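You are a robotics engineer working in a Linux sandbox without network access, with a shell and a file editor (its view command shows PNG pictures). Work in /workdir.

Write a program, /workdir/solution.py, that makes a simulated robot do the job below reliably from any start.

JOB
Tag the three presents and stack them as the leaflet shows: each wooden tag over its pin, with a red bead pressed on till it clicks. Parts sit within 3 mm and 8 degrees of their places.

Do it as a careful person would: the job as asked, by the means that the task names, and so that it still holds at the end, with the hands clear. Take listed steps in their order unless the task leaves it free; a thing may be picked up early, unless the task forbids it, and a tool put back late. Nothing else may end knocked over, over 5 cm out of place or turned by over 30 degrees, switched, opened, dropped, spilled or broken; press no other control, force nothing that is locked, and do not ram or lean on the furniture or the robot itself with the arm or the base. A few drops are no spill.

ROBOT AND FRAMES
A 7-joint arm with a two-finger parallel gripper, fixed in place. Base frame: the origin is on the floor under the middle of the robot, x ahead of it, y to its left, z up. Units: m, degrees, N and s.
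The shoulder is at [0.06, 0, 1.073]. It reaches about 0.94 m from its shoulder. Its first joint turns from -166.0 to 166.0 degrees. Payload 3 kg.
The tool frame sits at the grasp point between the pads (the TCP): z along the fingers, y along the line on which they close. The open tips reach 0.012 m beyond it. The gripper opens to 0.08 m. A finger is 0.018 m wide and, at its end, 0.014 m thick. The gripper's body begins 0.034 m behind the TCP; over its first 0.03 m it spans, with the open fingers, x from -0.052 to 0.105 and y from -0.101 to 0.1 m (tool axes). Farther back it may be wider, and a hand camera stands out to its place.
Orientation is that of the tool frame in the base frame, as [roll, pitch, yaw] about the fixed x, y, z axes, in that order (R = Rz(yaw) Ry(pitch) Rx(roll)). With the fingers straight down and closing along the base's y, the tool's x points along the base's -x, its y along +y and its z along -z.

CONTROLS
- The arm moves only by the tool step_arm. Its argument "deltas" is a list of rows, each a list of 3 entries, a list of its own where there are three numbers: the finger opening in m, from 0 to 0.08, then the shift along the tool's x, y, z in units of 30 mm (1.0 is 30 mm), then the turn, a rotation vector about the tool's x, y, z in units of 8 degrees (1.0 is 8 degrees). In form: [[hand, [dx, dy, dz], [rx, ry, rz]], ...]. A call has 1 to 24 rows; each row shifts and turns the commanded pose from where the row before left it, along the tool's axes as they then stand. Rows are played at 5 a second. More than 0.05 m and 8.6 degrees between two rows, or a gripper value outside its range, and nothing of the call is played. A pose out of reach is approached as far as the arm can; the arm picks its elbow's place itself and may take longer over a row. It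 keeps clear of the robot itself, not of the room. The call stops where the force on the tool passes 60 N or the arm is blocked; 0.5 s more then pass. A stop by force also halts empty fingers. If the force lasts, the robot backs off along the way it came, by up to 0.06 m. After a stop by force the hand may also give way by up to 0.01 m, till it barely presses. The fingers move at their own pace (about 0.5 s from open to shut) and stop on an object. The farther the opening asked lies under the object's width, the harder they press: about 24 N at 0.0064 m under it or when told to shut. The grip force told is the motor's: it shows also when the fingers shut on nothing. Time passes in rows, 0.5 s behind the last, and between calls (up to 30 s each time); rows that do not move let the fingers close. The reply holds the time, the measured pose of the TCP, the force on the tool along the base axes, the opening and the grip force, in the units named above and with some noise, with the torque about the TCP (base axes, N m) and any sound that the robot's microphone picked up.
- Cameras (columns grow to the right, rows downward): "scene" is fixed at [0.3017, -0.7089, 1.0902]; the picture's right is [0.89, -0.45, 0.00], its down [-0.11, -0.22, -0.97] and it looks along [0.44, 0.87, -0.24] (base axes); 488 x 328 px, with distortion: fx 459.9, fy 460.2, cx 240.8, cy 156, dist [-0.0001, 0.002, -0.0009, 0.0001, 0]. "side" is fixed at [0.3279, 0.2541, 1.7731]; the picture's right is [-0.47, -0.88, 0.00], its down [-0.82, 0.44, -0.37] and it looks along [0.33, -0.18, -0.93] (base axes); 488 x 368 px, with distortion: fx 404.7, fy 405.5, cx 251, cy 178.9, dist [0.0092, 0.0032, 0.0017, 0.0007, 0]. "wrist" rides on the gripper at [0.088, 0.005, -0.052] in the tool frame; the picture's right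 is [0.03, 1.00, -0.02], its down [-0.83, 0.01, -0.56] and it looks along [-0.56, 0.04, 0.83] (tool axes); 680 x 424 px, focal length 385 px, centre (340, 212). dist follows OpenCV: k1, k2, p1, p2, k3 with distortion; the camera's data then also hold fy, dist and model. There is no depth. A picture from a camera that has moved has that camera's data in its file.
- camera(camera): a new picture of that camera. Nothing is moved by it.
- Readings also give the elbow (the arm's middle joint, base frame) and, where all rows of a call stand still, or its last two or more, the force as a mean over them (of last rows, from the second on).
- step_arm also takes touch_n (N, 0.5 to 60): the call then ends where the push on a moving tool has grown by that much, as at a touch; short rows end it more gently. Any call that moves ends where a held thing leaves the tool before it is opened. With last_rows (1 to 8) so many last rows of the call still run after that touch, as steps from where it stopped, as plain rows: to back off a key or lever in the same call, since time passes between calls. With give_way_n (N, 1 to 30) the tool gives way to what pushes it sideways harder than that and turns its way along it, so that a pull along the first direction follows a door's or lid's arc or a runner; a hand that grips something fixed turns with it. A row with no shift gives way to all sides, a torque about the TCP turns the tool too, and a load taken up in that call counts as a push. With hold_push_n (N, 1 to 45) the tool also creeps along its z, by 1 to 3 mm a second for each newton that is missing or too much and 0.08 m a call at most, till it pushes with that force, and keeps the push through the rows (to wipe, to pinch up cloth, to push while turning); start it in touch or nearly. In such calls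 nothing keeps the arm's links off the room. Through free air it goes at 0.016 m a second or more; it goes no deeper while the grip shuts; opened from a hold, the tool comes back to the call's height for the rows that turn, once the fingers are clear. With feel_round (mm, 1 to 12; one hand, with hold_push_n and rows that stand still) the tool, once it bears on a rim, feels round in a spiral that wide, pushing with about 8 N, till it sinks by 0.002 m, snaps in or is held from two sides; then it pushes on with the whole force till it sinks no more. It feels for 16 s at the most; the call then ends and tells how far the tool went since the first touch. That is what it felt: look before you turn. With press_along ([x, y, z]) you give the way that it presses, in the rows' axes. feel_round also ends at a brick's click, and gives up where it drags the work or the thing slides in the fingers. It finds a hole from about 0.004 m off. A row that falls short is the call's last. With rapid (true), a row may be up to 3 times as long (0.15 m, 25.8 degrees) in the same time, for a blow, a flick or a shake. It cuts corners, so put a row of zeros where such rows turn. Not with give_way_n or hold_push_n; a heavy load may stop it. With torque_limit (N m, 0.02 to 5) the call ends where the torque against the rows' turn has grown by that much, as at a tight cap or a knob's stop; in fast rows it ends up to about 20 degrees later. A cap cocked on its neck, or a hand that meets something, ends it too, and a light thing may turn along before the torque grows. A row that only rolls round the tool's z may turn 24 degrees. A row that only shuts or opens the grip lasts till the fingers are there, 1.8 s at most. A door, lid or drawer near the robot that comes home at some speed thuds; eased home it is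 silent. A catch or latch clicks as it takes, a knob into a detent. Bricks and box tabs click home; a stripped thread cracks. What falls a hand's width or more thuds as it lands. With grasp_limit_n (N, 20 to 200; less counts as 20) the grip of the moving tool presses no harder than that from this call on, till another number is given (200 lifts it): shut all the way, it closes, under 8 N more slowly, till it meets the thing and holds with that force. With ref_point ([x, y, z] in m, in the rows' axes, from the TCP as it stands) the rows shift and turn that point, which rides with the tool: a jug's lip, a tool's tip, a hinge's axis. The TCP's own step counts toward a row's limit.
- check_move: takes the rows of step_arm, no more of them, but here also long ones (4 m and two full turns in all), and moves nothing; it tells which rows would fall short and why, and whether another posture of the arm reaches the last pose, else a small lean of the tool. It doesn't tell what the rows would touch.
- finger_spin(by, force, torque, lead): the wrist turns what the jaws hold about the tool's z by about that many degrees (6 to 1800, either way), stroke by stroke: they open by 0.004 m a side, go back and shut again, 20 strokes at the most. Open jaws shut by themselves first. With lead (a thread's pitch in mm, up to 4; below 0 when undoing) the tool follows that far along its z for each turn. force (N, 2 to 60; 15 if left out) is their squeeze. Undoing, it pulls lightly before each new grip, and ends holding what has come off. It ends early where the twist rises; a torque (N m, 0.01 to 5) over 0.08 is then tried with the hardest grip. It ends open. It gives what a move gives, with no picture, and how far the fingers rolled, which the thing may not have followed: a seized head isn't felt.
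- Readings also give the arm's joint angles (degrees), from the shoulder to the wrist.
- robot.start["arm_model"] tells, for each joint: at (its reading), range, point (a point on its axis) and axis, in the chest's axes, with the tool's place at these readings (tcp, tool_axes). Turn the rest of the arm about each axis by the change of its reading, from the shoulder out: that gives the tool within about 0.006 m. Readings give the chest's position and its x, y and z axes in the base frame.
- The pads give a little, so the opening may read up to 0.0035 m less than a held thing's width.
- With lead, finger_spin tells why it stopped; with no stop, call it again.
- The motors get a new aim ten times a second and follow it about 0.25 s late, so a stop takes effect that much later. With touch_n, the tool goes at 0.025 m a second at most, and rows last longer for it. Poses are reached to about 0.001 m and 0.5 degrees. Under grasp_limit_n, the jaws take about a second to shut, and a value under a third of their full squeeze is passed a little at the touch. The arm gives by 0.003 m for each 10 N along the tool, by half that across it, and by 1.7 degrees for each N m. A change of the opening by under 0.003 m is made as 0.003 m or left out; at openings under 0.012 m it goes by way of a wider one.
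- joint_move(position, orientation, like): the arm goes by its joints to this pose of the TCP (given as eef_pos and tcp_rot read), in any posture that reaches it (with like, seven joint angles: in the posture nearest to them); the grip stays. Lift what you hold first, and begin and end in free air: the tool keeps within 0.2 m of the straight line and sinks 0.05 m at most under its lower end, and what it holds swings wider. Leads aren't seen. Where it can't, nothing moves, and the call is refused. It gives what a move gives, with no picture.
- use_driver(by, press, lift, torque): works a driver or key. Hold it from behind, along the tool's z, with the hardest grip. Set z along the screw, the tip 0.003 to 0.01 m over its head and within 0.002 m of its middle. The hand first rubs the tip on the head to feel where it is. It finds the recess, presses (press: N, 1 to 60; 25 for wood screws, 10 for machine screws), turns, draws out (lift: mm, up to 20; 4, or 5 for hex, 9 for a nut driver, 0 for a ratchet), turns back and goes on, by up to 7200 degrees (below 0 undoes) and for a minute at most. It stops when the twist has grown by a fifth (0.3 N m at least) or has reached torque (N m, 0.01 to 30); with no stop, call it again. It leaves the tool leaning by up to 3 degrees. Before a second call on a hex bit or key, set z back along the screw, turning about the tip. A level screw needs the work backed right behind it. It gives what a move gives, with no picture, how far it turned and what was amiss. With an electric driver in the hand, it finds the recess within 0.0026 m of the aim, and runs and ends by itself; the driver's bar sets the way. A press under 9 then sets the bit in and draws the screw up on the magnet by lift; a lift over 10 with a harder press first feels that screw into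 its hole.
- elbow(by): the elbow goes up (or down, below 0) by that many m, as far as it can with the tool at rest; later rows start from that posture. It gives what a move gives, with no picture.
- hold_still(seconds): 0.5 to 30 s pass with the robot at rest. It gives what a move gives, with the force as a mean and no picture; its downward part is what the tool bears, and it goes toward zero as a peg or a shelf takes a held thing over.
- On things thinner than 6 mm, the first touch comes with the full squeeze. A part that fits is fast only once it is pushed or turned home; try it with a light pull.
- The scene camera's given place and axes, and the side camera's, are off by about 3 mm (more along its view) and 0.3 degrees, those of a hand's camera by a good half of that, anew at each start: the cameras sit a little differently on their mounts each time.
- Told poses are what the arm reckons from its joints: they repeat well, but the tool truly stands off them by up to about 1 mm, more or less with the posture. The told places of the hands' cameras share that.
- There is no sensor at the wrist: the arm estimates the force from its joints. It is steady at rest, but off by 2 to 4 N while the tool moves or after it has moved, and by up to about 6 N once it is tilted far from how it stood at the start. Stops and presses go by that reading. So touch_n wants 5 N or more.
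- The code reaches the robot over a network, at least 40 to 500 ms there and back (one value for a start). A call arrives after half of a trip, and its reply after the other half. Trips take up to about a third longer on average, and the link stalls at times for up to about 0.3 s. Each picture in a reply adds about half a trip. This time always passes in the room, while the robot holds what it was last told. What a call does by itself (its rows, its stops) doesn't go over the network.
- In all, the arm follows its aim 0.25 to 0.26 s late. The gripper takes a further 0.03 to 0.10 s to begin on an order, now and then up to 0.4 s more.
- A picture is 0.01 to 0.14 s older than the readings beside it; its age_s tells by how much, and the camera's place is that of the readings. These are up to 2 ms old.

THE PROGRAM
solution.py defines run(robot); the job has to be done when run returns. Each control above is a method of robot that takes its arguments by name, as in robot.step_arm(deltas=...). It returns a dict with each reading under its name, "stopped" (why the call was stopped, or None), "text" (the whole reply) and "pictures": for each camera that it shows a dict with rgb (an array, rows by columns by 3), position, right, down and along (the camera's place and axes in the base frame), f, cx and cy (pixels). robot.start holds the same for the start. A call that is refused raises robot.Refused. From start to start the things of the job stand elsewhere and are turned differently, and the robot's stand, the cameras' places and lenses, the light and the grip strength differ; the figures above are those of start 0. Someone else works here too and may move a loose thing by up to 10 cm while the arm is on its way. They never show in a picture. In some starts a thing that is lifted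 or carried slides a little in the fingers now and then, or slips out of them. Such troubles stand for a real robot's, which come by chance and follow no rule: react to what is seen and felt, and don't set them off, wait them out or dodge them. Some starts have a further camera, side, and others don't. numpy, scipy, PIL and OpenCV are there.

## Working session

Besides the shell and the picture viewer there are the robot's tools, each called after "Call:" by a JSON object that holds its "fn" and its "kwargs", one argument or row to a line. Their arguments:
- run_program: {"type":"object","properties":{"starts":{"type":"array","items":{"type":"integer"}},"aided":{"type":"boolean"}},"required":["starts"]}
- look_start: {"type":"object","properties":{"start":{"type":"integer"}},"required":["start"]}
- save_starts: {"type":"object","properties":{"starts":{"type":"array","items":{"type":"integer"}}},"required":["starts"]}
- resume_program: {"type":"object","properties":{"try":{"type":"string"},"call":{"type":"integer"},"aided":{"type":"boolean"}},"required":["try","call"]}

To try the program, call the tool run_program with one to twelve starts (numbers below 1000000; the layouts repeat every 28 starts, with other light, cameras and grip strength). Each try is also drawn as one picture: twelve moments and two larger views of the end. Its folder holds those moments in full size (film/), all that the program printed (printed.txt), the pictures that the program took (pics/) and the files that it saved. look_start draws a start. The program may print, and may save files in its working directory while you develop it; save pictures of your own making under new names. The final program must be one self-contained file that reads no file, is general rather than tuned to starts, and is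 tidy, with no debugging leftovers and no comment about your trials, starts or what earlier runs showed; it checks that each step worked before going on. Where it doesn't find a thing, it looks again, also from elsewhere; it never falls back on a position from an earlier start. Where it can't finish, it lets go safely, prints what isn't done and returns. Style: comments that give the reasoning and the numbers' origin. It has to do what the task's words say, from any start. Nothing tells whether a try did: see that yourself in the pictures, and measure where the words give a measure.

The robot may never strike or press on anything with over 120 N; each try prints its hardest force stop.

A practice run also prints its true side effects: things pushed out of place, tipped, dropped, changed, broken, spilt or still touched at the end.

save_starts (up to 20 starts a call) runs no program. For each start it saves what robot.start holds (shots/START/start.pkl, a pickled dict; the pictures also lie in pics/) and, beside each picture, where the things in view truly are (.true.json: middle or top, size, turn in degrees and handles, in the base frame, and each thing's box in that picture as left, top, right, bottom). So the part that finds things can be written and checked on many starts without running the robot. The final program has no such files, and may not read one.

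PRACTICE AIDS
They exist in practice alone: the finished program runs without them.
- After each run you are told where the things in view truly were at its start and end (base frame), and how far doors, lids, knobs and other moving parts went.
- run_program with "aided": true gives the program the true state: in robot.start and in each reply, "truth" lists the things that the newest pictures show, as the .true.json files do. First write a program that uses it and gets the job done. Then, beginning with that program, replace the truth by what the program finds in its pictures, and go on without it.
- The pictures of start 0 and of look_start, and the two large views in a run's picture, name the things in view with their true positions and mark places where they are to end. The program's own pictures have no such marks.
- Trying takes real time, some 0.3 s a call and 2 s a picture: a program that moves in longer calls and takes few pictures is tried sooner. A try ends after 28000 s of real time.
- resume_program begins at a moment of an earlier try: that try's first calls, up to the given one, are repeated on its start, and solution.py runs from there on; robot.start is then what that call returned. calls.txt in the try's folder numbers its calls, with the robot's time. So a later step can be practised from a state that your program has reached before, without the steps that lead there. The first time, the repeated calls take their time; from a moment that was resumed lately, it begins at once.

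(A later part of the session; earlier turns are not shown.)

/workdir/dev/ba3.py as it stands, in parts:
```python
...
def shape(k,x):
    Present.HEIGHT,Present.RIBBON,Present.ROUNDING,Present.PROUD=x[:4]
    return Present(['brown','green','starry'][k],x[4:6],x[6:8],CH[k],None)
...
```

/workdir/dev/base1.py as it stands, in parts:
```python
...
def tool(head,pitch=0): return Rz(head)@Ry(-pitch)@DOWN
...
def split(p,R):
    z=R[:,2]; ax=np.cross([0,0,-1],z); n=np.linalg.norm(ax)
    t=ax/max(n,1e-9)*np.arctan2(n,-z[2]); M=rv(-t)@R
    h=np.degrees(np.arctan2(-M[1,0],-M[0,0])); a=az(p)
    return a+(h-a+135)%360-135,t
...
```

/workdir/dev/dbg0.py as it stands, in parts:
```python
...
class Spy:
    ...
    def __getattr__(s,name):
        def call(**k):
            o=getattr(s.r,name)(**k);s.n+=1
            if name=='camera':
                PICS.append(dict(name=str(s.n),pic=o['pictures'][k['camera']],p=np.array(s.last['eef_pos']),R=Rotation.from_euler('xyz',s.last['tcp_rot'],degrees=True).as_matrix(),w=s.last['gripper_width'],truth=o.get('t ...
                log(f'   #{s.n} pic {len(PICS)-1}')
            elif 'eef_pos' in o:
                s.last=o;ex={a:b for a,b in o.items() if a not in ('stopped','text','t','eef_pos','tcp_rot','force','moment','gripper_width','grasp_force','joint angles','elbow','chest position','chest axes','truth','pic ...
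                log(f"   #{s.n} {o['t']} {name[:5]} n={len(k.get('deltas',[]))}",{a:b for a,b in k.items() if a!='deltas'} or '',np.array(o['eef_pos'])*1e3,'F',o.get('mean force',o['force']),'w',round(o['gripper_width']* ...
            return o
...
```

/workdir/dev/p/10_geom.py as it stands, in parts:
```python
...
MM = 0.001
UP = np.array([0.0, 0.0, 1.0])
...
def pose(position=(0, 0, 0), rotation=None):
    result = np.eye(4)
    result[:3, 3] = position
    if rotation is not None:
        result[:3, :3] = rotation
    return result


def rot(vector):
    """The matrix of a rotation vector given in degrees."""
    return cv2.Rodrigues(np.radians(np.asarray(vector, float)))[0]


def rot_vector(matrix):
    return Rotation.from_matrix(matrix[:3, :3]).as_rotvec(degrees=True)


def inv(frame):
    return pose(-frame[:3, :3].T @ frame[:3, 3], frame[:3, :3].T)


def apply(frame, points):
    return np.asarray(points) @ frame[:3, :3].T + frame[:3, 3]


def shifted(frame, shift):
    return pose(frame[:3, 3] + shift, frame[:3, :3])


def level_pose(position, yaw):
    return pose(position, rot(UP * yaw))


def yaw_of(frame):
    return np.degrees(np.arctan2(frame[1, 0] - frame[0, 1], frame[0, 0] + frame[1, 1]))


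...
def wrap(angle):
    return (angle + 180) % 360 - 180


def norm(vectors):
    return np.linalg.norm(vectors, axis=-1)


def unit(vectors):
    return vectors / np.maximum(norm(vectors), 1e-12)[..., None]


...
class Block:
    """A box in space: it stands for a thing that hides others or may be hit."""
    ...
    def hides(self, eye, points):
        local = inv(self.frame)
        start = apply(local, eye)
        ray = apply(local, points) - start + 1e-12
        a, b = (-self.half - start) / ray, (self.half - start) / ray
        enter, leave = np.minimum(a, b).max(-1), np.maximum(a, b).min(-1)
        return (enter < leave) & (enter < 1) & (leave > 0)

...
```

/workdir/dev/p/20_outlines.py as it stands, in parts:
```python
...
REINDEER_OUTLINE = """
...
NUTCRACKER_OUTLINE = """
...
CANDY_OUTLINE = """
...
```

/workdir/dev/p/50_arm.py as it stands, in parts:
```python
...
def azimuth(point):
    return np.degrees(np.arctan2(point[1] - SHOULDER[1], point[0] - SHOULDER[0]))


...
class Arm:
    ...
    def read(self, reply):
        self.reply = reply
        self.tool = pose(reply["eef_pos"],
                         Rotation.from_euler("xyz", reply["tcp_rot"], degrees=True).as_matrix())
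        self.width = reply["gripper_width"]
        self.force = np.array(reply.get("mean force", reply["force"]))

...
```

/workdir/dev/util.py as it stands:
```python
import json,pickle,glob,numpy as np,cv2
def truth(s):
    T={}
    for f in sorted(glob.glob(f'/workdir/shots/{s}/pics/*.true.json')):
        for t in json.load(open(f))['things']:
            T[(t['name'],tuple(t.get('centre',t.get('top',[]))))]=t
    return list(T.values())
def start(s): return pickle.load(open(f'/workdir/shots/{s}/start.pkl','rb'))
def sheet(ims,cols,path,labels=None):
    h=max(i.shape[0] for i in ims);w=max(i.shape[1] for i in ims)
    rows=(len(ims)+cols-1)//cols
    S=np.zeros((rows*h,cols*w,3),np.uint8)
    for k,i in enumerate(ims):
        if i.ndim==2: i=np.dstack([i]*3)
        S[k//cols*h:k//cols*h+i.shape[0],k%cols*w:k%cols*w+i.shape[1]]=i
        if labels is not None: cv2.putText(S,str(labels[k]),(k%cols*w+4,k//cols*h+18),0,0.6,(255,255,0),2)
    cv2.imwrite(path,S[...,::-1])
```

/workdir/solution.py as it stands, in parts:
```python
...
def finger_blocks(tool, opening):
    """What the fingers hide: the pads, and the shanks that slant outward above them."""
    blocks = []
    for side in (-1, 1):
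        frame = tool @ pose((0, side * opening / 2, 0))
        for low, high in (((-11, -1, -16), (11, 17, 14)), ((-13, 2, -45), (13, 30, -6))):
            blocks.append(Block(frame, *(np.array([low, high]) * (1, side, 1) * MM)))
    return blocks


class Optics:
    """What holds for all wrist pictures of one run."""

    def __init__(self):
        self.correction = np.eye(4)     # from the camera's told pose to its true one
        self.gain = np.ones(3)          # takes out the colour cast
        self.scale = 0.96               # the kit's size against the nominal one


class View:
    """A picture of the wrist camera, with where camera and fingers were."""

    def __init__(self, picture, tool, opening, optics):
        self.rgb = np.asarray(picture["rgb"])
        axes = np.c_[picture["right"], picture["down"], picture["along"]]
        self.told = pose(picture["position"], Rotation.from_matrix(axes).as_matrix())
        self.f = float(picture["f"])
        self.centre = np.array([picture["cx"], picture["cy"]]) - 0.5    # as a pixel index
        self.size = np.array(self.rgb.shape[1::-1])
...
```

View /workdir/v/a.png

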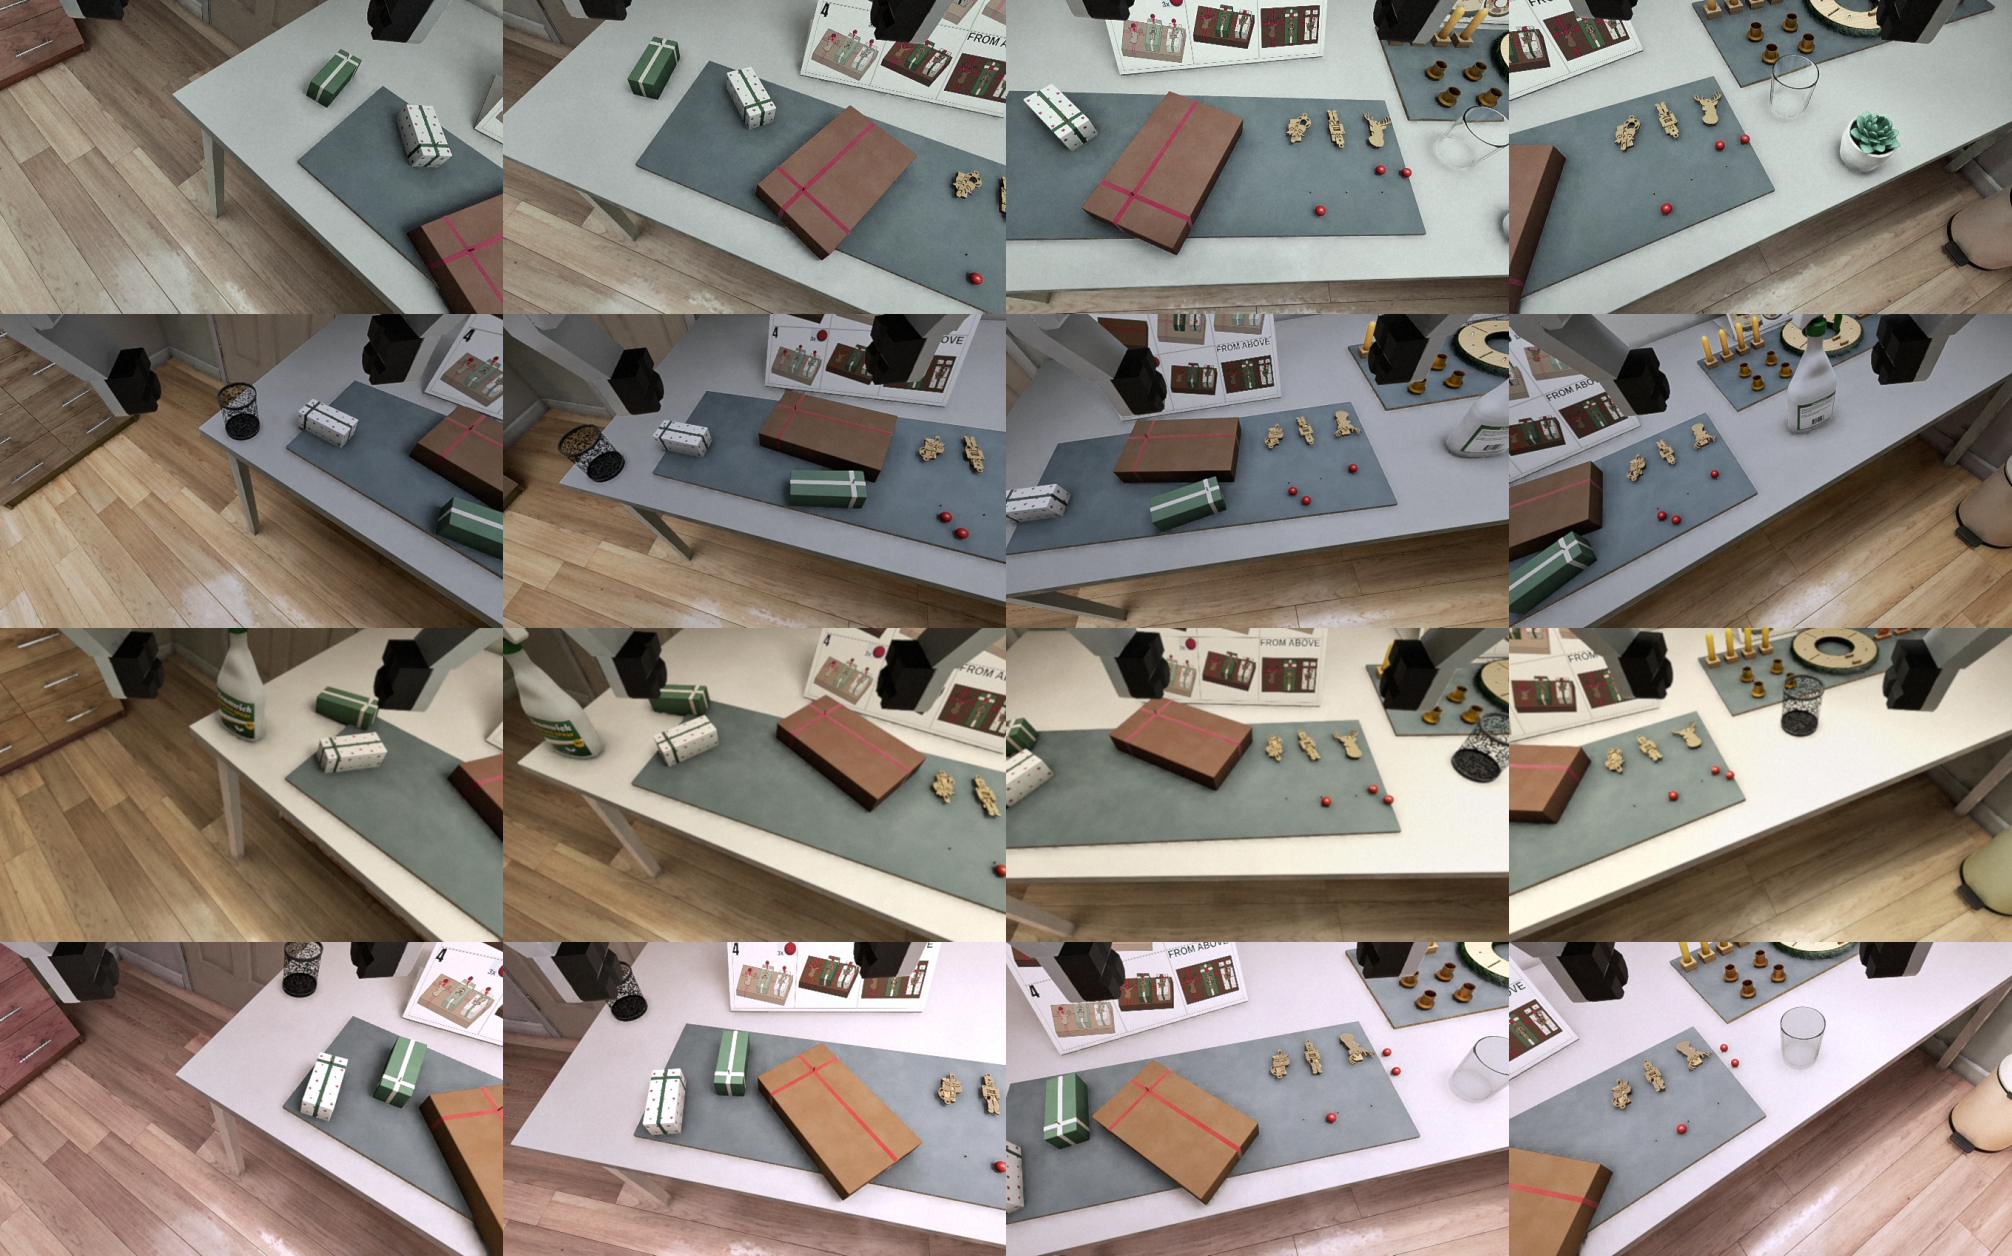

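```bash
cd /workdir/dev; mkdir -p old; cp p/*.py old/; cat > p/30_vision.py <<'E'
# ---------------------------------------------------------------- the parts

class Part:
    """A thing of the job: the edges by which it is known, and where it was last seen.

    Its measures are nominal mm, of which each is `mm` metres long in this kit.
    An edge sample has a point, a tangent and a direction across the edge. If it
    is `signed`, the colour mix `channel` falls in that direction; else any
    contrast will do. `faces` are the two normals that decide whether it shows.
    """
    base = None                 # the part that it is to sit on
    seat = np.zeros(3)          # where on that

    def __init__(self, name, low, high, channel):
        self.name = name
        self.low, self.high = np.array(low, float), np.array(high, float)
        self.channel = np.array(channel, np.float32)
        self.mm = 0.96 * MM     # kits come a few percent under nominal; this is measured later
        self.frame = None
        self.samples = []

    def add_edge(self, a, b, across, faces, signed, spacing, radius=0.0):
        count = max(1, round(norm(b - a) / spacing))
        for share in (np.arange(count) + 0.5) / count:
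            self.samples.append((a + (b - a) * share, unit(b - a), across, *faces, signed, radius))

    def add_loop(self, corners, spacing):
        corners = np.c_[corners, np.zeros(len(corners))]
        for a, b in zip(corners, np.roll(corners, -1, 0)):
            self.add_edge(a, b, unit(np.cross(b - a, UP)), (UP, UP), True, spacing)

    def finish(self, inset, outset):
        (self.points, self.tangents, self.across, self.face_a, self.face_b,
         self.signed, self.radius) = (np.array(column) for column in zip(*self.samples))
        # The signed edges of the top face are the pattern that is searched for, and colours
        # are sampled on both sides of them.
        self.pattern = self.signed & (self.face_a[:, 2] > 0.9)
        marks, across = self.points[self.pattern], self.across[self.pattern]
        self.patches = marks - across * inset, marks + across * outset

    def edges(self, eye):
        """Point, tangent, way across and signedness of the edges seen from `eye`."""
        sight = unit(eye - self.points)
        a, b = (sight * self.face_a).sum(1), (sight * self.face_b).sum(1)
        # Marks need a face that isn't seen edge-on; a rounded edge counts only as outline.
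        shown = np.where(self.signed, a > 0.25, a * b < 0)
        out = unit(np.cross(self.tangents, sight))
        out *= np.sign((out * self.across).sum(1))[:, None]
        points = self.points + out * self.radius[:, None]
        return points[shown], self.tangents[shown], self.across[shown], self.signed[shown]

    def at(self, points):
        return apply(self.frame, np.asarray(points) * self.mm)

    def middle(self):
        return self.at((self.low + self.high) / 2)

    def body(self):
        return Block(self.frame, self.low * self.mm, self.high * self.mm)

    def blocks(self):
        return [self.body()]

    def goal(self):
        return self.base.frame @ pose(self.seat * self.mm)


class Present(Part):
    """A box with a pin where its two ribbons cross; its origin is the middle of its top."""
    HEIGHT, ROUNDING, PIN_HEIGHT = 45.0, 2.2, 12.6
    STEP, YAW_STEP = 2.2 * MM, 4

    def __init__(self, name, size, pin, ribbon, channel, colours_fit):
        half = np.array([size[0], size[1], self.HEIGHT]) / 2
        middle = -UP * half[2]
        super().__init__(name, middle - half, middle + half, channel)
        self.pin = np.array([*pin, 0.0])
        self.colours_fit = colours_fit
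        axes = np.eye(3)
        for i, j, si, sj in itertools.product(range(3), range(3), (-1, 1), (-1, 1)):
            if i == j:
                continue
            k = 3 - i - j
            face, side, run = si * axes[i], sj * axes[j], axes[k] * (half[k] - 2)
            if i < j:
                core = middle + face * (half[i] - self.ROUNDING) + side * (half[j] - self.ROUNDING)
                self.add_edge(core - run, core + run, unit(face + side), (face, side),
                              False, 3.0, self.ROUNDING)
            if j < 2 and face[2] >= 0:
                line = middle + face * half[i] + axes[j] * pin[j] + side * ribbon / 2
                stretches = [(-run, run)]
                if i == 2:
                    gap = ribbon / 2 + 1
                    stretches = [(-run, axes[k] * (pin[k] - gap)), (axes[k] * (pin[k] + gap), run)]
                for a, b in stretches:
                    self.add_edge(line + a, line + b, side, (face, face), True, 2.0)
        self.finish(4, 5)

    def blocks(self):
        low, high = self.pin - (2, 2, 0), self.pin + (2, 2, self.PIN_HEIGHT)
        return [self.body(), Block(self.frame, low * self.mm, high * self.mm)]


class Tag(Part):
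    """A flat cut-out; its origin is the middle of its hole, on the upper face."""
    THICKNESS = 3.1
    STEP, YAW_STEP = 1.1 * MM, 4

    def __init__(self, name, outlines, handle):
        loops = [np.array(loop.split(), float).reshape(-1, 2) / 10 for loop in outlines.split(";")]
        super().__init__(name, [*loops[0].min(0), -self.THICKNESS], [*loops[0].max(0), 0],
                         (1.0, 0.0, -0.6))
        self.handle = np.array([*handle, -self.THICKNESS])
        for loop in loops:
            self.add_loop(loop, 1.0)
        self.finish(0.8, 1.5)

    def edges(self, eye):
        # The cut sides are burnt black, so a side that faces the eye is always darker than
        # the top. Behind the other edges there may be anything.
        sight = unit(eye - self.points)
        return self.points, self.tangents, self.across, (sight * self.across).sum(1) > 0.1

    @staticmethod
    def colours_fit(wood, _):
        return wood[0] > 1.1 * wood[2]


class Bead(Part):
    """A ball with a flat, bored foot; its origin is the ball's centre."""
    RADIUS, FOOT = 9.0, 7.2
    STEP, YAW_STEP = 1.8 * MM, 360

    def __init__(self):
        r = self.RADIUS
        super().__init__("red bead", (-r, -r, -self.FOOT), (r, r, r), (1.0, -0.7, -0.3))
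        angles = np.linspace(0, 2 * np.pi, 60, endpoint=False)
        self.circle = np.c_[np.cos(angles), np.sin(angles)]
        self.add_loop(self.circle * r, 1.0)
        self.finish(3, 6)
        self.clicked = False

    def edges(self, eye):
        sight = unit(eye)
        first = unit(np.cross(sight, (0.6, 0.8, 0.0)))
        out = self.circle @ np.array([first, np.cross(sight, first)])
        sine = self.RADIUS / norm(eye)
        rim = self.RADIUS * (out * np.sqrt(max(1 - sine ** 2, 0)) + sight * sine)
        return rim, np.cross(sight, out), out, np.ones(len(out), bool)

    @staticmethod
    def colours_fit(ball, _):
        return ball[0] > 1.7 * ball[1]


class Board(Part):
    """The grey work board, darker than the table; its origin is the middle of its top."""
    STEP, YAW_STEP = 6 * MM, 2

    def __init__(self):
        super().__init__("board", (-380, -145, -9), (380, 145, 0), (-0.5, -0.3, -0.2))
        self.add_loop(np.array([(-1, -1), (1, -1), (1, 1), (-1, 1)]) * self.high[:2], 6.0)
        self.finish(15, 15)

    @staticmethod
    def colours_fit(board, table):
        return table.sum() > board.sum()


def make_kit():
    """The parts, with their sizes and places as the leaflet's view from above shows them."""
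    brown = Present("brown present", (250, 150), (-78, 18), 8.1, (0.7, -1.0, 0.3),
                    lambda ribbon, paper: ribbon[0] > 1.4 * ribbon[1] and paper[0] > paper[2])
    green = Present("green present", (54, 130), (0, 44), 7.6, (0.4, 0.3, 0.3),
                    lambda ribbon, paper: ribbon[0] > 1.3 * paper[0] and paper[1] > paper[0])
    starry = Present("starry present", (54, 115), (0, 37), 7.5, (-0.4, -0.3, -0.3),
                     lambda ribbon, paper: paper[0] > 1.3 * ribbon[0] and ribbon[1] > ribbon[0])
    for present, x in ((green, 3), (starry, 90)):
        present.base, present.seat = brown, np.array([x, 0, Present.HEIGHT])
    # A tag's handle lies where its two sides are nearest to parallel.
    tags = [Tag("reindeer tag", REINDEER_OUTLINE, (-2.6, -36.0)),
            Tag("nutcracker tag", NUTCRACKER_OUTLINE, (0.0, -40.0)),
            Tag("candy cane tag", CANDY_OUTLINE, (-2.5, -34.5))]
    presents = [brown, green, starry]
    for tag, present in zip(tags, presents):
        tag.base, tag.seat = present, present.pin + UP * Tag.THICKNESS
    return presents, tags, [Bead() for _ in presents]


E
cat > p/40_view.py <<'E'
# ---------------------------------------------------------------- pictures

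GAMMA = 2.2


def finger_blocks(tool, opening):
    """What the fingers hide: the pads, and the shanks that slant outward above them."""
    blocks = []
    for side in (-1, 1):
        frame = tool @ pose((0, side * opening / 2, 0))
        for low, high in (((-11, -1, -16), (11, 17, 14)), ((-13, 2, -45), (13, 30, -6))):
            blocks.append(Block(frame, *(np.array([low, high]) * (1, side, 1) * MM)))
    return blocks


class Optics:
    """What holds for all wrist pictures of one run."""

    def __init__(self):
        self.correction = np.eye(4)     # from the camera's told pose to its true one
        self.gain = np.ones(3, np.float32)      # takes out the colour cast


class View:
    """A picture of the wrist camera, with where camera and fingers were."""

    def __init__(self, picture, tool, opening, optics):
        self.rgb = np.asarray(picture["rgb"])
        axes = np.c_[picture["right"], picture["down"], picture["along"]]
        self.told = pose(picture["position"], Rotation.from_matrix(axes).as_matrix())
        self.f = float(picture["f"])
        self.centre = np.array([picture["cx"], picture["cy"]]) - 0.5    # as a pixel index
        self.size = np.array(self.rgb.shape[1::-1])
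        self.tool, self.optics = tool, optics
        self.arm_error = np.zeros(3)
        self.in_the_way = finger_blocks(tool, opening)

    @property
    def camera(self):
        return shifted(self.told @ self.optics.correction, self.arm_error)

    def project(self, points):
        local = apply(inv(self.camera), points)
        return self.f * local[..., :2] / np.maximum(local[..., 2:], 1e-4) + self.centre

    def shows(self, points, blocks=()):
        pixels, eye = self.project(points), self.camera[:3, 3]
        shown = ((pixels > 4) & (pixels < self.size - 5)).all(-1)
        for block in (*self.in_the_way, *blocks):
            shown &= ~block.hides(eye, points)
        return shown

    def colours(self, pixels):
        rows_columns = np.moveaxis(pixels[..., ::-1], -1, 0)
        planes = [ndimage.map_coordinates(self.rgb[..., k], rows_columns, np.float32,
                                          order=1, mode="nearest") for k in range(3)]
        return np.stack(planes, -1) * self.optics.gain


def match_edges(view, part, frame, reach, blocks):
    """Look for each of the part's edges within `reach` pixels across it.

    Gives, for all edges in sight: where they are in space, how many pixels they move
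    for each m of shift, how far off they were found, if they were, and which of the
    part's axes they run along.
    """
    camera = view.camera
    points, tangents, across, signed = part.edges(apply(inv(frame), camera[:3, 3]) / part.mm)
    points = apply(frame, points * part.mm)
    shown = view.shows(points, blocks)
    points, signed, axis = points[shown], signed[shown], np.abs(tangents[shown]).argmax(1)
    tangents, across = tangents[shown] @ frame[:3, :3].T, across[shown] @ frame[:3, :3].T
    pixels = view.project(points)
    along = unit(view.project(points + tangents * 1e-4) - pixels)
    normal = along[:, ::-1] * (1, -1)
    normal *= np.sign((normal * (view.project(points + across * 1e-4) - pixels)).sum(1))[:, None]

    steps = np.arange(-reach - 2.0, reach + 2.01, 0.5)
    line = pixels[:, None] + normal[:, None] * steps[:, None]
    profile = sum(view.colours(line + along[:, None] * k) for k in (-1, 0, 1)) / 3
    # Blur mixes light, not grey values: with the gamma left in, edges shift to their dark side.
    grey = profile.max(1).mean(1)[:, None] + 3
    light = (profile / grey[..., None]) ** GAMMA * grey[..., None] / GAMMA
    slope = 2 * ndimage.gaussian_filter1d(light, 1.4, axis=1, order=1, mode="nearest")
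    strength = np.where(signed[:, None], -slope @ part.channel, norm(slope) / np.sqrt(3))
    before, middle, after = strength[:, :-2], strength[:, 1:-1], strength[:, 2:]
    # The threshold lies over the grain and over the soft shadows of the hand.
    floor = 1.0 + 0.01 * grey
    peaks = np.where((middle >= before) & (middle > after) & (middle > floor), middle, 0)
    merit = np.sqrt(peaks) * np.exp(-0.5 * (steps[1:-1] / reach) ** 2)
    best = np.arange(len(points)), merit.argmax(1)
    bend = np.minimum(before[best] - 2 * middle[best] + after[best], -1e-6)
    offset = steps[1:-1][best[1]] + 0.25 * (before[best] - after[best]) / bend
    found = merit[best] > 0

    local = apply(inv(camera), points)
    pull = np.c_[normal, -(normal * local[:, :2]).sum(1) / local[:, 2]] * view.f / local[:, 2:]
    return points, pull @ camera[:3, :3].T, np.where(found, offset, 0), found, axis


class Fit:
    """A fitted pose, from `seen` edge samples along each axis of which `matched` match."""

    def __init__(self, frame, matched, seen):
        self.frame, self.count = frame, seen.sum()
        # A box that has slid along itself still matches its long edges: the worst axis counts.
        self.score = min((matched / np.maximum(seen, 1))[seen >= min(12, seen.max())])


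def fit_part(views, part, frame, slack, reaches=(8, 5, 3, 2, 2), blocks=(), calibrate=False):
    """Fit a part's pose to its edges in the views, by robust Gauss-Newton steps.

    `slack` tells how far the pose may differ from `frame` (three shifts in mm and
    three turns in degrees, base axes). With `calibrate`, the camera's mounting and
    the part's size are fitted too, and each view may be off by the arm's own error.
    """
    optics, prior = views[0].optics, frame
    spread = np.r_[np.array(slack[:3]) * MM, slack[3:]]
    if calibrate:
        # The robot's data: mounting off by 2 mm (more along the view) and 0.2 degrees;
        # tool poses off by up to 1 mm, though much alike nearby. Sizes differ by some percent.
        spread = np.r_[spread, 0.05, np.array([2, 2, 3]) * MM, [0.2] * 3,
                       [0.15 * MM] * 3 * len(views)]
    for reach in reaches:
        normal, gradient = np.diag(spread ** -2.0), np.zeros(len(spread))
        gradient[:6] = np.r_[prior[:3, 3] - frame[:3, 3], rot_vector(prior @ inv(frame))]
        if calibrate:
            gradient[7:] = -np.r_[optics.correction[:3, 3], rot_vector(optics.correction),
                                  np.ravel([view.arm_error for view in views])]
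        gradient /= spread ** 2
        matched, seen = np.zeros(3), np.zeros(3)
        for k, view in enumerate(views):
            points, pull, offset, found, axis = match_edges(view, part, frame, reach, blocks)
            arm = points - frame[:3, 3]
            rows = np.zeros((len(points), len(spread)))
            rows[:, :6] = np.c_[pull, np.radians(np.cross(arm, pull))]
            if calibrate:
                axes, eye = view.camera[:3, :3], view.camera[:3, 3]
                rows[:, 6:13] = np.c_[(pull * arm).sum(1), -pull @ axes,
                                      -np.radians(np.cross(points - eye, pull)) @ axes]
                rows[:, 13 + 3 * k:16 + 3 * k] = -pull
            weight = found / (1 + (offset / (0.3 * reach + 0.3)) ** 2) ** 2
            normal += rows.T @ (rows * weight[:, None])
            gradient += rows.T @ (offset * weight)
            matched += np.bincount(axis, found & (np.abs(offset) < 1.5), 3)
            seen += np.bincount(axis, minlength=3)
        step = np.linalg.solve(normal, gradient)
        frame = pose(frame[:3, 3] + step[:3], rot(step[3:6]) @ frame[:3, :3])
        if calibrate:
            part.mm *= 1 + step[6]
            optics.correction = optics.correction @ pose(step[7:10], rot(step[10:13]))
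            for view, shift in zip(views, step[13:].reshape(-1, 3)):
                view.arm_error = view.arm_error + shift
    return Fit(frame, matched, seen)


def colours_fit(views, part, frame, blocks):
    """Whether the colours on both sides of the part's pattern are its own."""
    sides = []
    for patch in part.patches:
        points = apply(frame, patch * part.mm)
        sides.append(np.vstack([view.colours(view.project(points))[view.shows(points, blocks)]
                                for view in views]))
    return min(map(len, sides)) > 0 and part.colours_fit(*(np.median(side, 0) for side in sides))


def search_part(views, part, plane, reach, keep, yaw_range=180):
    """The best places for a part's top pattern on a plane, within `reach` (x, y) of its origin.

    Edge directions are correlated, not brightness, so shadows and exposure don't count.
    Several views agree only on what does lie in the plane, not on the leaflet's drawings.
    """
    marks = part.points[part.pattern, :2] @ (1, 1j) * part.mm / part.STEP
    across = part.across[part.pattern, :2] @ (1, 1j)
    sizes = [fft.next_fast_len(int(2 * (r / part.STEP + np.abs(marks).max())) + 2) for r in reach]
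    x, y = np.meshgrid(*((np.arange(size) - size // 2) * part.STEP for size in sizes))
    points = apply(plane, np.stack([x, y, np.zeros_like(x)], -1))
    field, cover = 0, 0
    for view in views:
        valid = cv2.resize(view.shows(points[::4, ::4]).astype(np.uint8), sizes)
        picture = view.colours(view.project(points))
        mix = picture @ part.channel / (ndimage.gaussian_filter(picture.mean(2), 2) + 15)
        slope = (ndimage.gaussian_filter(mix, 1, order=(0, 1))
                 + 1j * ndimage.gaussian_filter(mix, 1, order=(1, 0)))
        field, cover = field - valid * slope / (np.abs(slope) + 0.03), cover + valid
    field = fft.fft2((field / np.maximum(cover, 1)).astype(np.complex64))
    best, best_yaw = np.zeros(x.shape, np.float32), np.zeros(x.shape)
    for yaw in range(-yaw_range, yaw_range, part.YAW_STEP):
        turn = np.exp(1j * np.radians(yaw))
        cells = np.round(marks * turn)
        pattern = np.zeros(x.shape, np.complex64)
        np.add.at(pattern, (cells.imag.astype(int), cells.real.astype(int)), across * turn)
        score = fft.ifft2(field * np.conj(fft.fft2(pattern))).real / len(marks)
        best_yaw[score > best] = yaw
        best = np.maximum(best, score)
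    best *= (np.abs(x) <= reach[0]) & (np.abs(y) <= reach[1])
    peaks = np.argwhere((best == ndimage.maximum_filter(best, 7)) & (best > 0.05))
    peaks = sorted(map(tuple, peaks), key=lambda cell: -best[cell])[:keep]
    DEBUG_SCORES[:] = [best[c] for c in peaks]
    return [plane @ level_pose((x[cell], y[cell], 0), best_yaw[cell]) for cell in peaks]
DEBUG_SCORES = []


E
cat > vis.py <<'E'
import glob as _g,time
for _f in sorted(_g.glob('/workdir/dev/p/*.py')): exec(compile(open(_f).read(),_f,'exec'))
from util import *
np.set_printoptions(suppress=True,precision=2,linewidth=200)
def load(r):
    P=pickle.load(open(f'/workdir/runs/{r}/pics.pkl','rb'));o=Optics();V=[]
    for p in P:
        v=View(p['pic'],pose(p['p'],p['R']),p['w'],o);v.name=p['name'];v.truth=p['truth'];V.append(v)
    return o,V
def overlay(v,shape,frame,blocks=(),k=2,im=None):
    if im is None: im=cv2.resize(np.uint8(255*(v.rgb/255)**.7),None,fx=k,fy=k,interpolation=cv2.INTER_CUBIC)
    pts,pull,off,found,_=match_edges(v,shape,frame,2,blocks)
    for u,o,f in zip(v.project(pts),off,found):
        cv2.circle(im,tuple(np.int32(np.round(((u+.5)*k-.5)*16))),14,(0,255,0) if f and abs(o)<.7 else (255,255,0) if f and abs(o)<1.5 else (0,80,255),-1,cv2.LINE_AA,4)
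    return im
def true_frame(part,t,s):
    if isinstance(part,Present): return level_pose([*t['centre'][:2],t['centre'][2]+.0165*s],t['yaw'])
    return level_pose(t['centre'],t['yaw'])@pose(-(part.low+part.high)/2*s*MM)
E
cat > t8.py <<'E'
from vis import *
import sys
out={}
for r in (113,116,117,118,121,127,129,132,133,135,136,137):
    o,V=load('012_start%d'%r);T=truth(r%28);s=T[0]['size'][0]/.25;P,G,Bd=make_kit();br=P[0];t0=time.time();L=[]
    for v in V[:4]:
        az=azimuth(v.tool[:3,3]);pl=level_pose(np.array([.06,0,.795])+rot(UP*az)@(.66,0,0),az)
        c=search_part([v],br,pl,(.3,.35),3);fs=[fit_part([v],br,x,(20,20,15,1,1,5)) for x in c]
        L.append(' '.join('%.2f/%.2f%s'%(a,f.score,'*' if norm(f.frame[:2,3]-T[0]['centre'][:2])<.015 and abs(wrap(yaw_of(f.frame)-T[0]['yaw']))<5 else '') for a,f in zip(DEBUG_SCORES,fs)))
        if v is V[1]: F=max(fs,key=lambda f:f.score).frame
    print(r,' | '.join(L),'%.1fs'%(time.time()-t0))
    f=fit_part(V[:8],br,F,(20,20,20,1,1,5),(12,10,8,5,3,3,2,2,2,2),calibrate=True);br.frame=f.frame
    print('   s %.4f true %.4f'%(br.mm*1e3,s),'err',(f.frame[:3,3]-[*T[0]['centre'][:2],T[0]['foot_top_z'][0]+.045*s])*1e3,'corr',o.correction[:3,3]*1e3,'%.2f'%f.score,end=' ')
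    b=Board();b.mm=br.mm;z=f.frame[2,3]-45*br.mm;az=azimuth(f.frame[:3,3])
    c=search_part(V[:4],b,level_pose([*f.frame[:2,3],z],az-90),(.3,.25),2,90);fb=fit_part(V[:4],b,c[0],(20,20,1,.1,.1,5),(20,12,8,5,3,2),br.blocks());print('board %.2f'%fb.score,np.array(DEBUG_SCORES),fb.frame[:2,3]*1e3)
    sz=[]
    for v in V[1:3]:
        p,pull,off,fd,ax=match_edges(v,b,fb.frame,14,br.blocks());l=apply(inv(fb.frame),p+unit(pull*(1,1,0))*(off/norm(pull[:,:2]))[:,None]);sz.append(np.c_[l[:,:2],ax][fd])
    sz=np.vstack(sz);print('   size',[round((np.median(sz[(sz[:,2]!=k)&(sz[:,k]>0),k])-np.median(sz[(sz[:,2]!=k)&(sz[:,k]<0),k]))/br.mm,1) for k in (0,1)])
    out[r]=(br.mm,o.correction,f.frame,fb.frame)
pickle.dump(out,open('cal012.pkl','wb'))
E
python t8.py
```

```text
113 0.48/0.02 0.41/0.17 0.39/0.17 | 0.69/0.98* 0.50/0.35 0.48/0.10 | 0.70/0.99* 0.50/0.35 0.49/0.06 | 0.32/0.06 0.30/0.20 0.29/0.07 1.2s
   s 0.9694 true 0.9680 err [0.43 0.35 1.75] corr [ 1.36 -0.88 -2.79] 0.97 board 0.70 [0.64 0.52] [489.31 441.41]
   size [np.float64(759.4), np.float64(290.2)]
116 0.43/0.15 0.42/0.12 0.35/0.00 | 0.72/0.98 0.49/0.01 0.48/0.00 | 0.73/0.69* 0.50/0.03 0.49/0.00 | 0.28/0.19 0.27/0.05 0.26/0.24 1.3s
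   s 0.9377 true 0.9240 err [  5.1    7.47 -37.9 ] corr [ -0.44 -13.75  27.31] 0.58 board 0.93 [0.6 0.4] [451.89 560.98]
   size [np.float64(759.5), np.float64(290.3)]
117 0.21/0.00 0.21/0.10 0.20/0.00 | 0.83/0.99* 0.55/0.32 0.51/0.00 | 0.82/0.99* 0.55/0.11 0.51/0.21 | 0.45/0.11 0.45/0.07 0.42/0.37 1.3s
   s 0.9433 true 0.9280 err [  7.76  10.12 -11.58] corr [-0.39  0.85  8.06] 0.65 board 0.94 [0.63 0.43] [503.03 502.97]
   size [np.float64(759.0), np.float64(290.4)]
118 0.23/0.07 0.23/0.11 0.22/0.00 | 0.69/0.82* 0.46/0.03 0.45/0.08 | 0.75/0.90* 0.48/0.24 0.48/0.18 | 0.49/0.04 0.41/0.06 0.40/0.04 1.2s
   s 0.9597 true 0.9560 err [-0.66 -0.25  0.03] corr [-1.45 -1.42 -0.85] 0.91 board 0.83 [0.56 0.4 ] [542.59 505.85]
   size [np.float64(758.7), np.float64(290.7)]
121 0.29/0.05 0.28/0.10 0.28/0.05 | 0.81/1.00* 0.55/0.00 0.52/0.25 | 0.79/0.96* 0.52/0.00 0.51/0.33 | 0.30/0.00 0.28/0.01 0.26/0.04 1.2s
   s 0.9336 true 0.9320 err [-0.2  -0.11 -1.31] corr [ 1.11 -2.45  3.46] 0.97 board 0.82 [0.65 0.53] [ 683.74 -204.81]
   size [np.float64(759.5), np.float64(290.5)]
127 0.36/0.00 0.35/0.00 0.34/0.00 | 0.75/0.76* 0.51/0.10 0.48/0.31 | 0.76/0.57* 0.51/0.09 0.50/0.00 | 0.28/0.00 0.26/0.19 0.24/0.00 1.2s
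   s 0.9974 true 0.9960 err [ 0.01 -0.39  0.97] corr [0.51 0.16 2.32] 0.95 board 0.87 [0.59 0.44] [559.41 499.04]
   size [np.float64(758.6), np.float64(290.7)]
129 0.28/0.14 0.28/0.00 0.27/0.00 | 0.72/0.86* 0.51/0.00 0.49/0.06 | 0.71/0.96* 0.49/0.00 0.49/0.27 | 0.31/0.05 0.31/0.00 0.31/0.04 1.2s
   s 0.9386 true 0.9400 err [ 0.17  0.13 -2.16] corr [-0.43 -2.51 -1.3 ] 0.86 board 0.92 [0.57 0.42] [583.64 513.47]
   size [np.float64(758.9), np.float64(290.6)]
132 0.22/0.06 0.20/0.00 0.20/0.04 | 0.56/0.80* 0.41/0.02 0.40/0.03 | 0.70/0.84* 0.45/0.16 0.45/0.11 | 0.24/0.04 0.24/0.03 0.24/0.06 1.2s
   s 0.9426 true 0.9400 err [-0.08 -0.17  0.49] corr [0.12 0.32 3.67] 0.90 board 0.73 [0.57 0.39] [588.34 450.53]
   size [np.float64(759.1), np.float64(290.4)]
133 0.27/0.06 0.23/0.01 0.23/0.02 | 0.78/0.68* 0.55/0.01 0.53/0.26 | 0.78/0.60* 0.52/0.07 0.51/0.19 | 0.29/0.06 0.27/0.10 0.27/0.11 1.3s
   s 0.9240 true 0.9240 err [-0.38 -0.17 -0.63] corr [-0.57 -2.37  1.07] 0.97 board 0.88 [0.7  0.51] [465.14 556.17]
   size [np.float64(759.1), np.float64(290.3)]
135 0.24/0.00 0.23/0.00 0.20/0.00 | 0.71/0.86* 0.49/0.09 0.49/0.16 | 0.73/0.80* 0.49/0.02 0.48/0.07 | 0.31/0.00 0.28/0.09 0.27/0.00 1.2s
   s 0.9687 true 0.9680 err [ 0.1   0.25 -0.89] corr [-0.96 -1.58 -3.31] 0.94 board 0.89 [0.55 0.4 ] [543.05 341.52]
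   size [np.float64(759.4), np.float64(290.1)]
136 0.34/0.00 0.32/0.00 0.32/0.00 | 0.78/0.84* 0.52/0.13 0.50/0.00 | 0.78/0.81* 0.51/0.13 0.51/0.24 | 0.31/0.06 0.29/0.06 0.29/0.14 1.3s
   s 0.9468 true 0.9480 err [ 0.12 -0.15  1.13] corr [-0.86 -1.64 -0.09] 0.91 board 0.91 [0.63 0.45] [565.68 437.82]
   size [np.float64(758.6), np.float64(290.2)]
137 0.22/0.06 0.21/0.04 0.21/0.00 | 0.67/0.97* 0.51/0.09 0.49/0.37 | 0.68/0.84* 0.49/0.28 0.49/0.00 | 0.31/0.01 0.28/0.00 0.27/0.00 1.2s
   s 0.9565 true 0.9560 err [0.02 0.17 0.26] corr [-0.17 -3.1   1.33] 0.92 board 0.78 [0.57 0.45] [749.49 110.92]
   size [np.float64(759.3), np.float64(290.3)]
```

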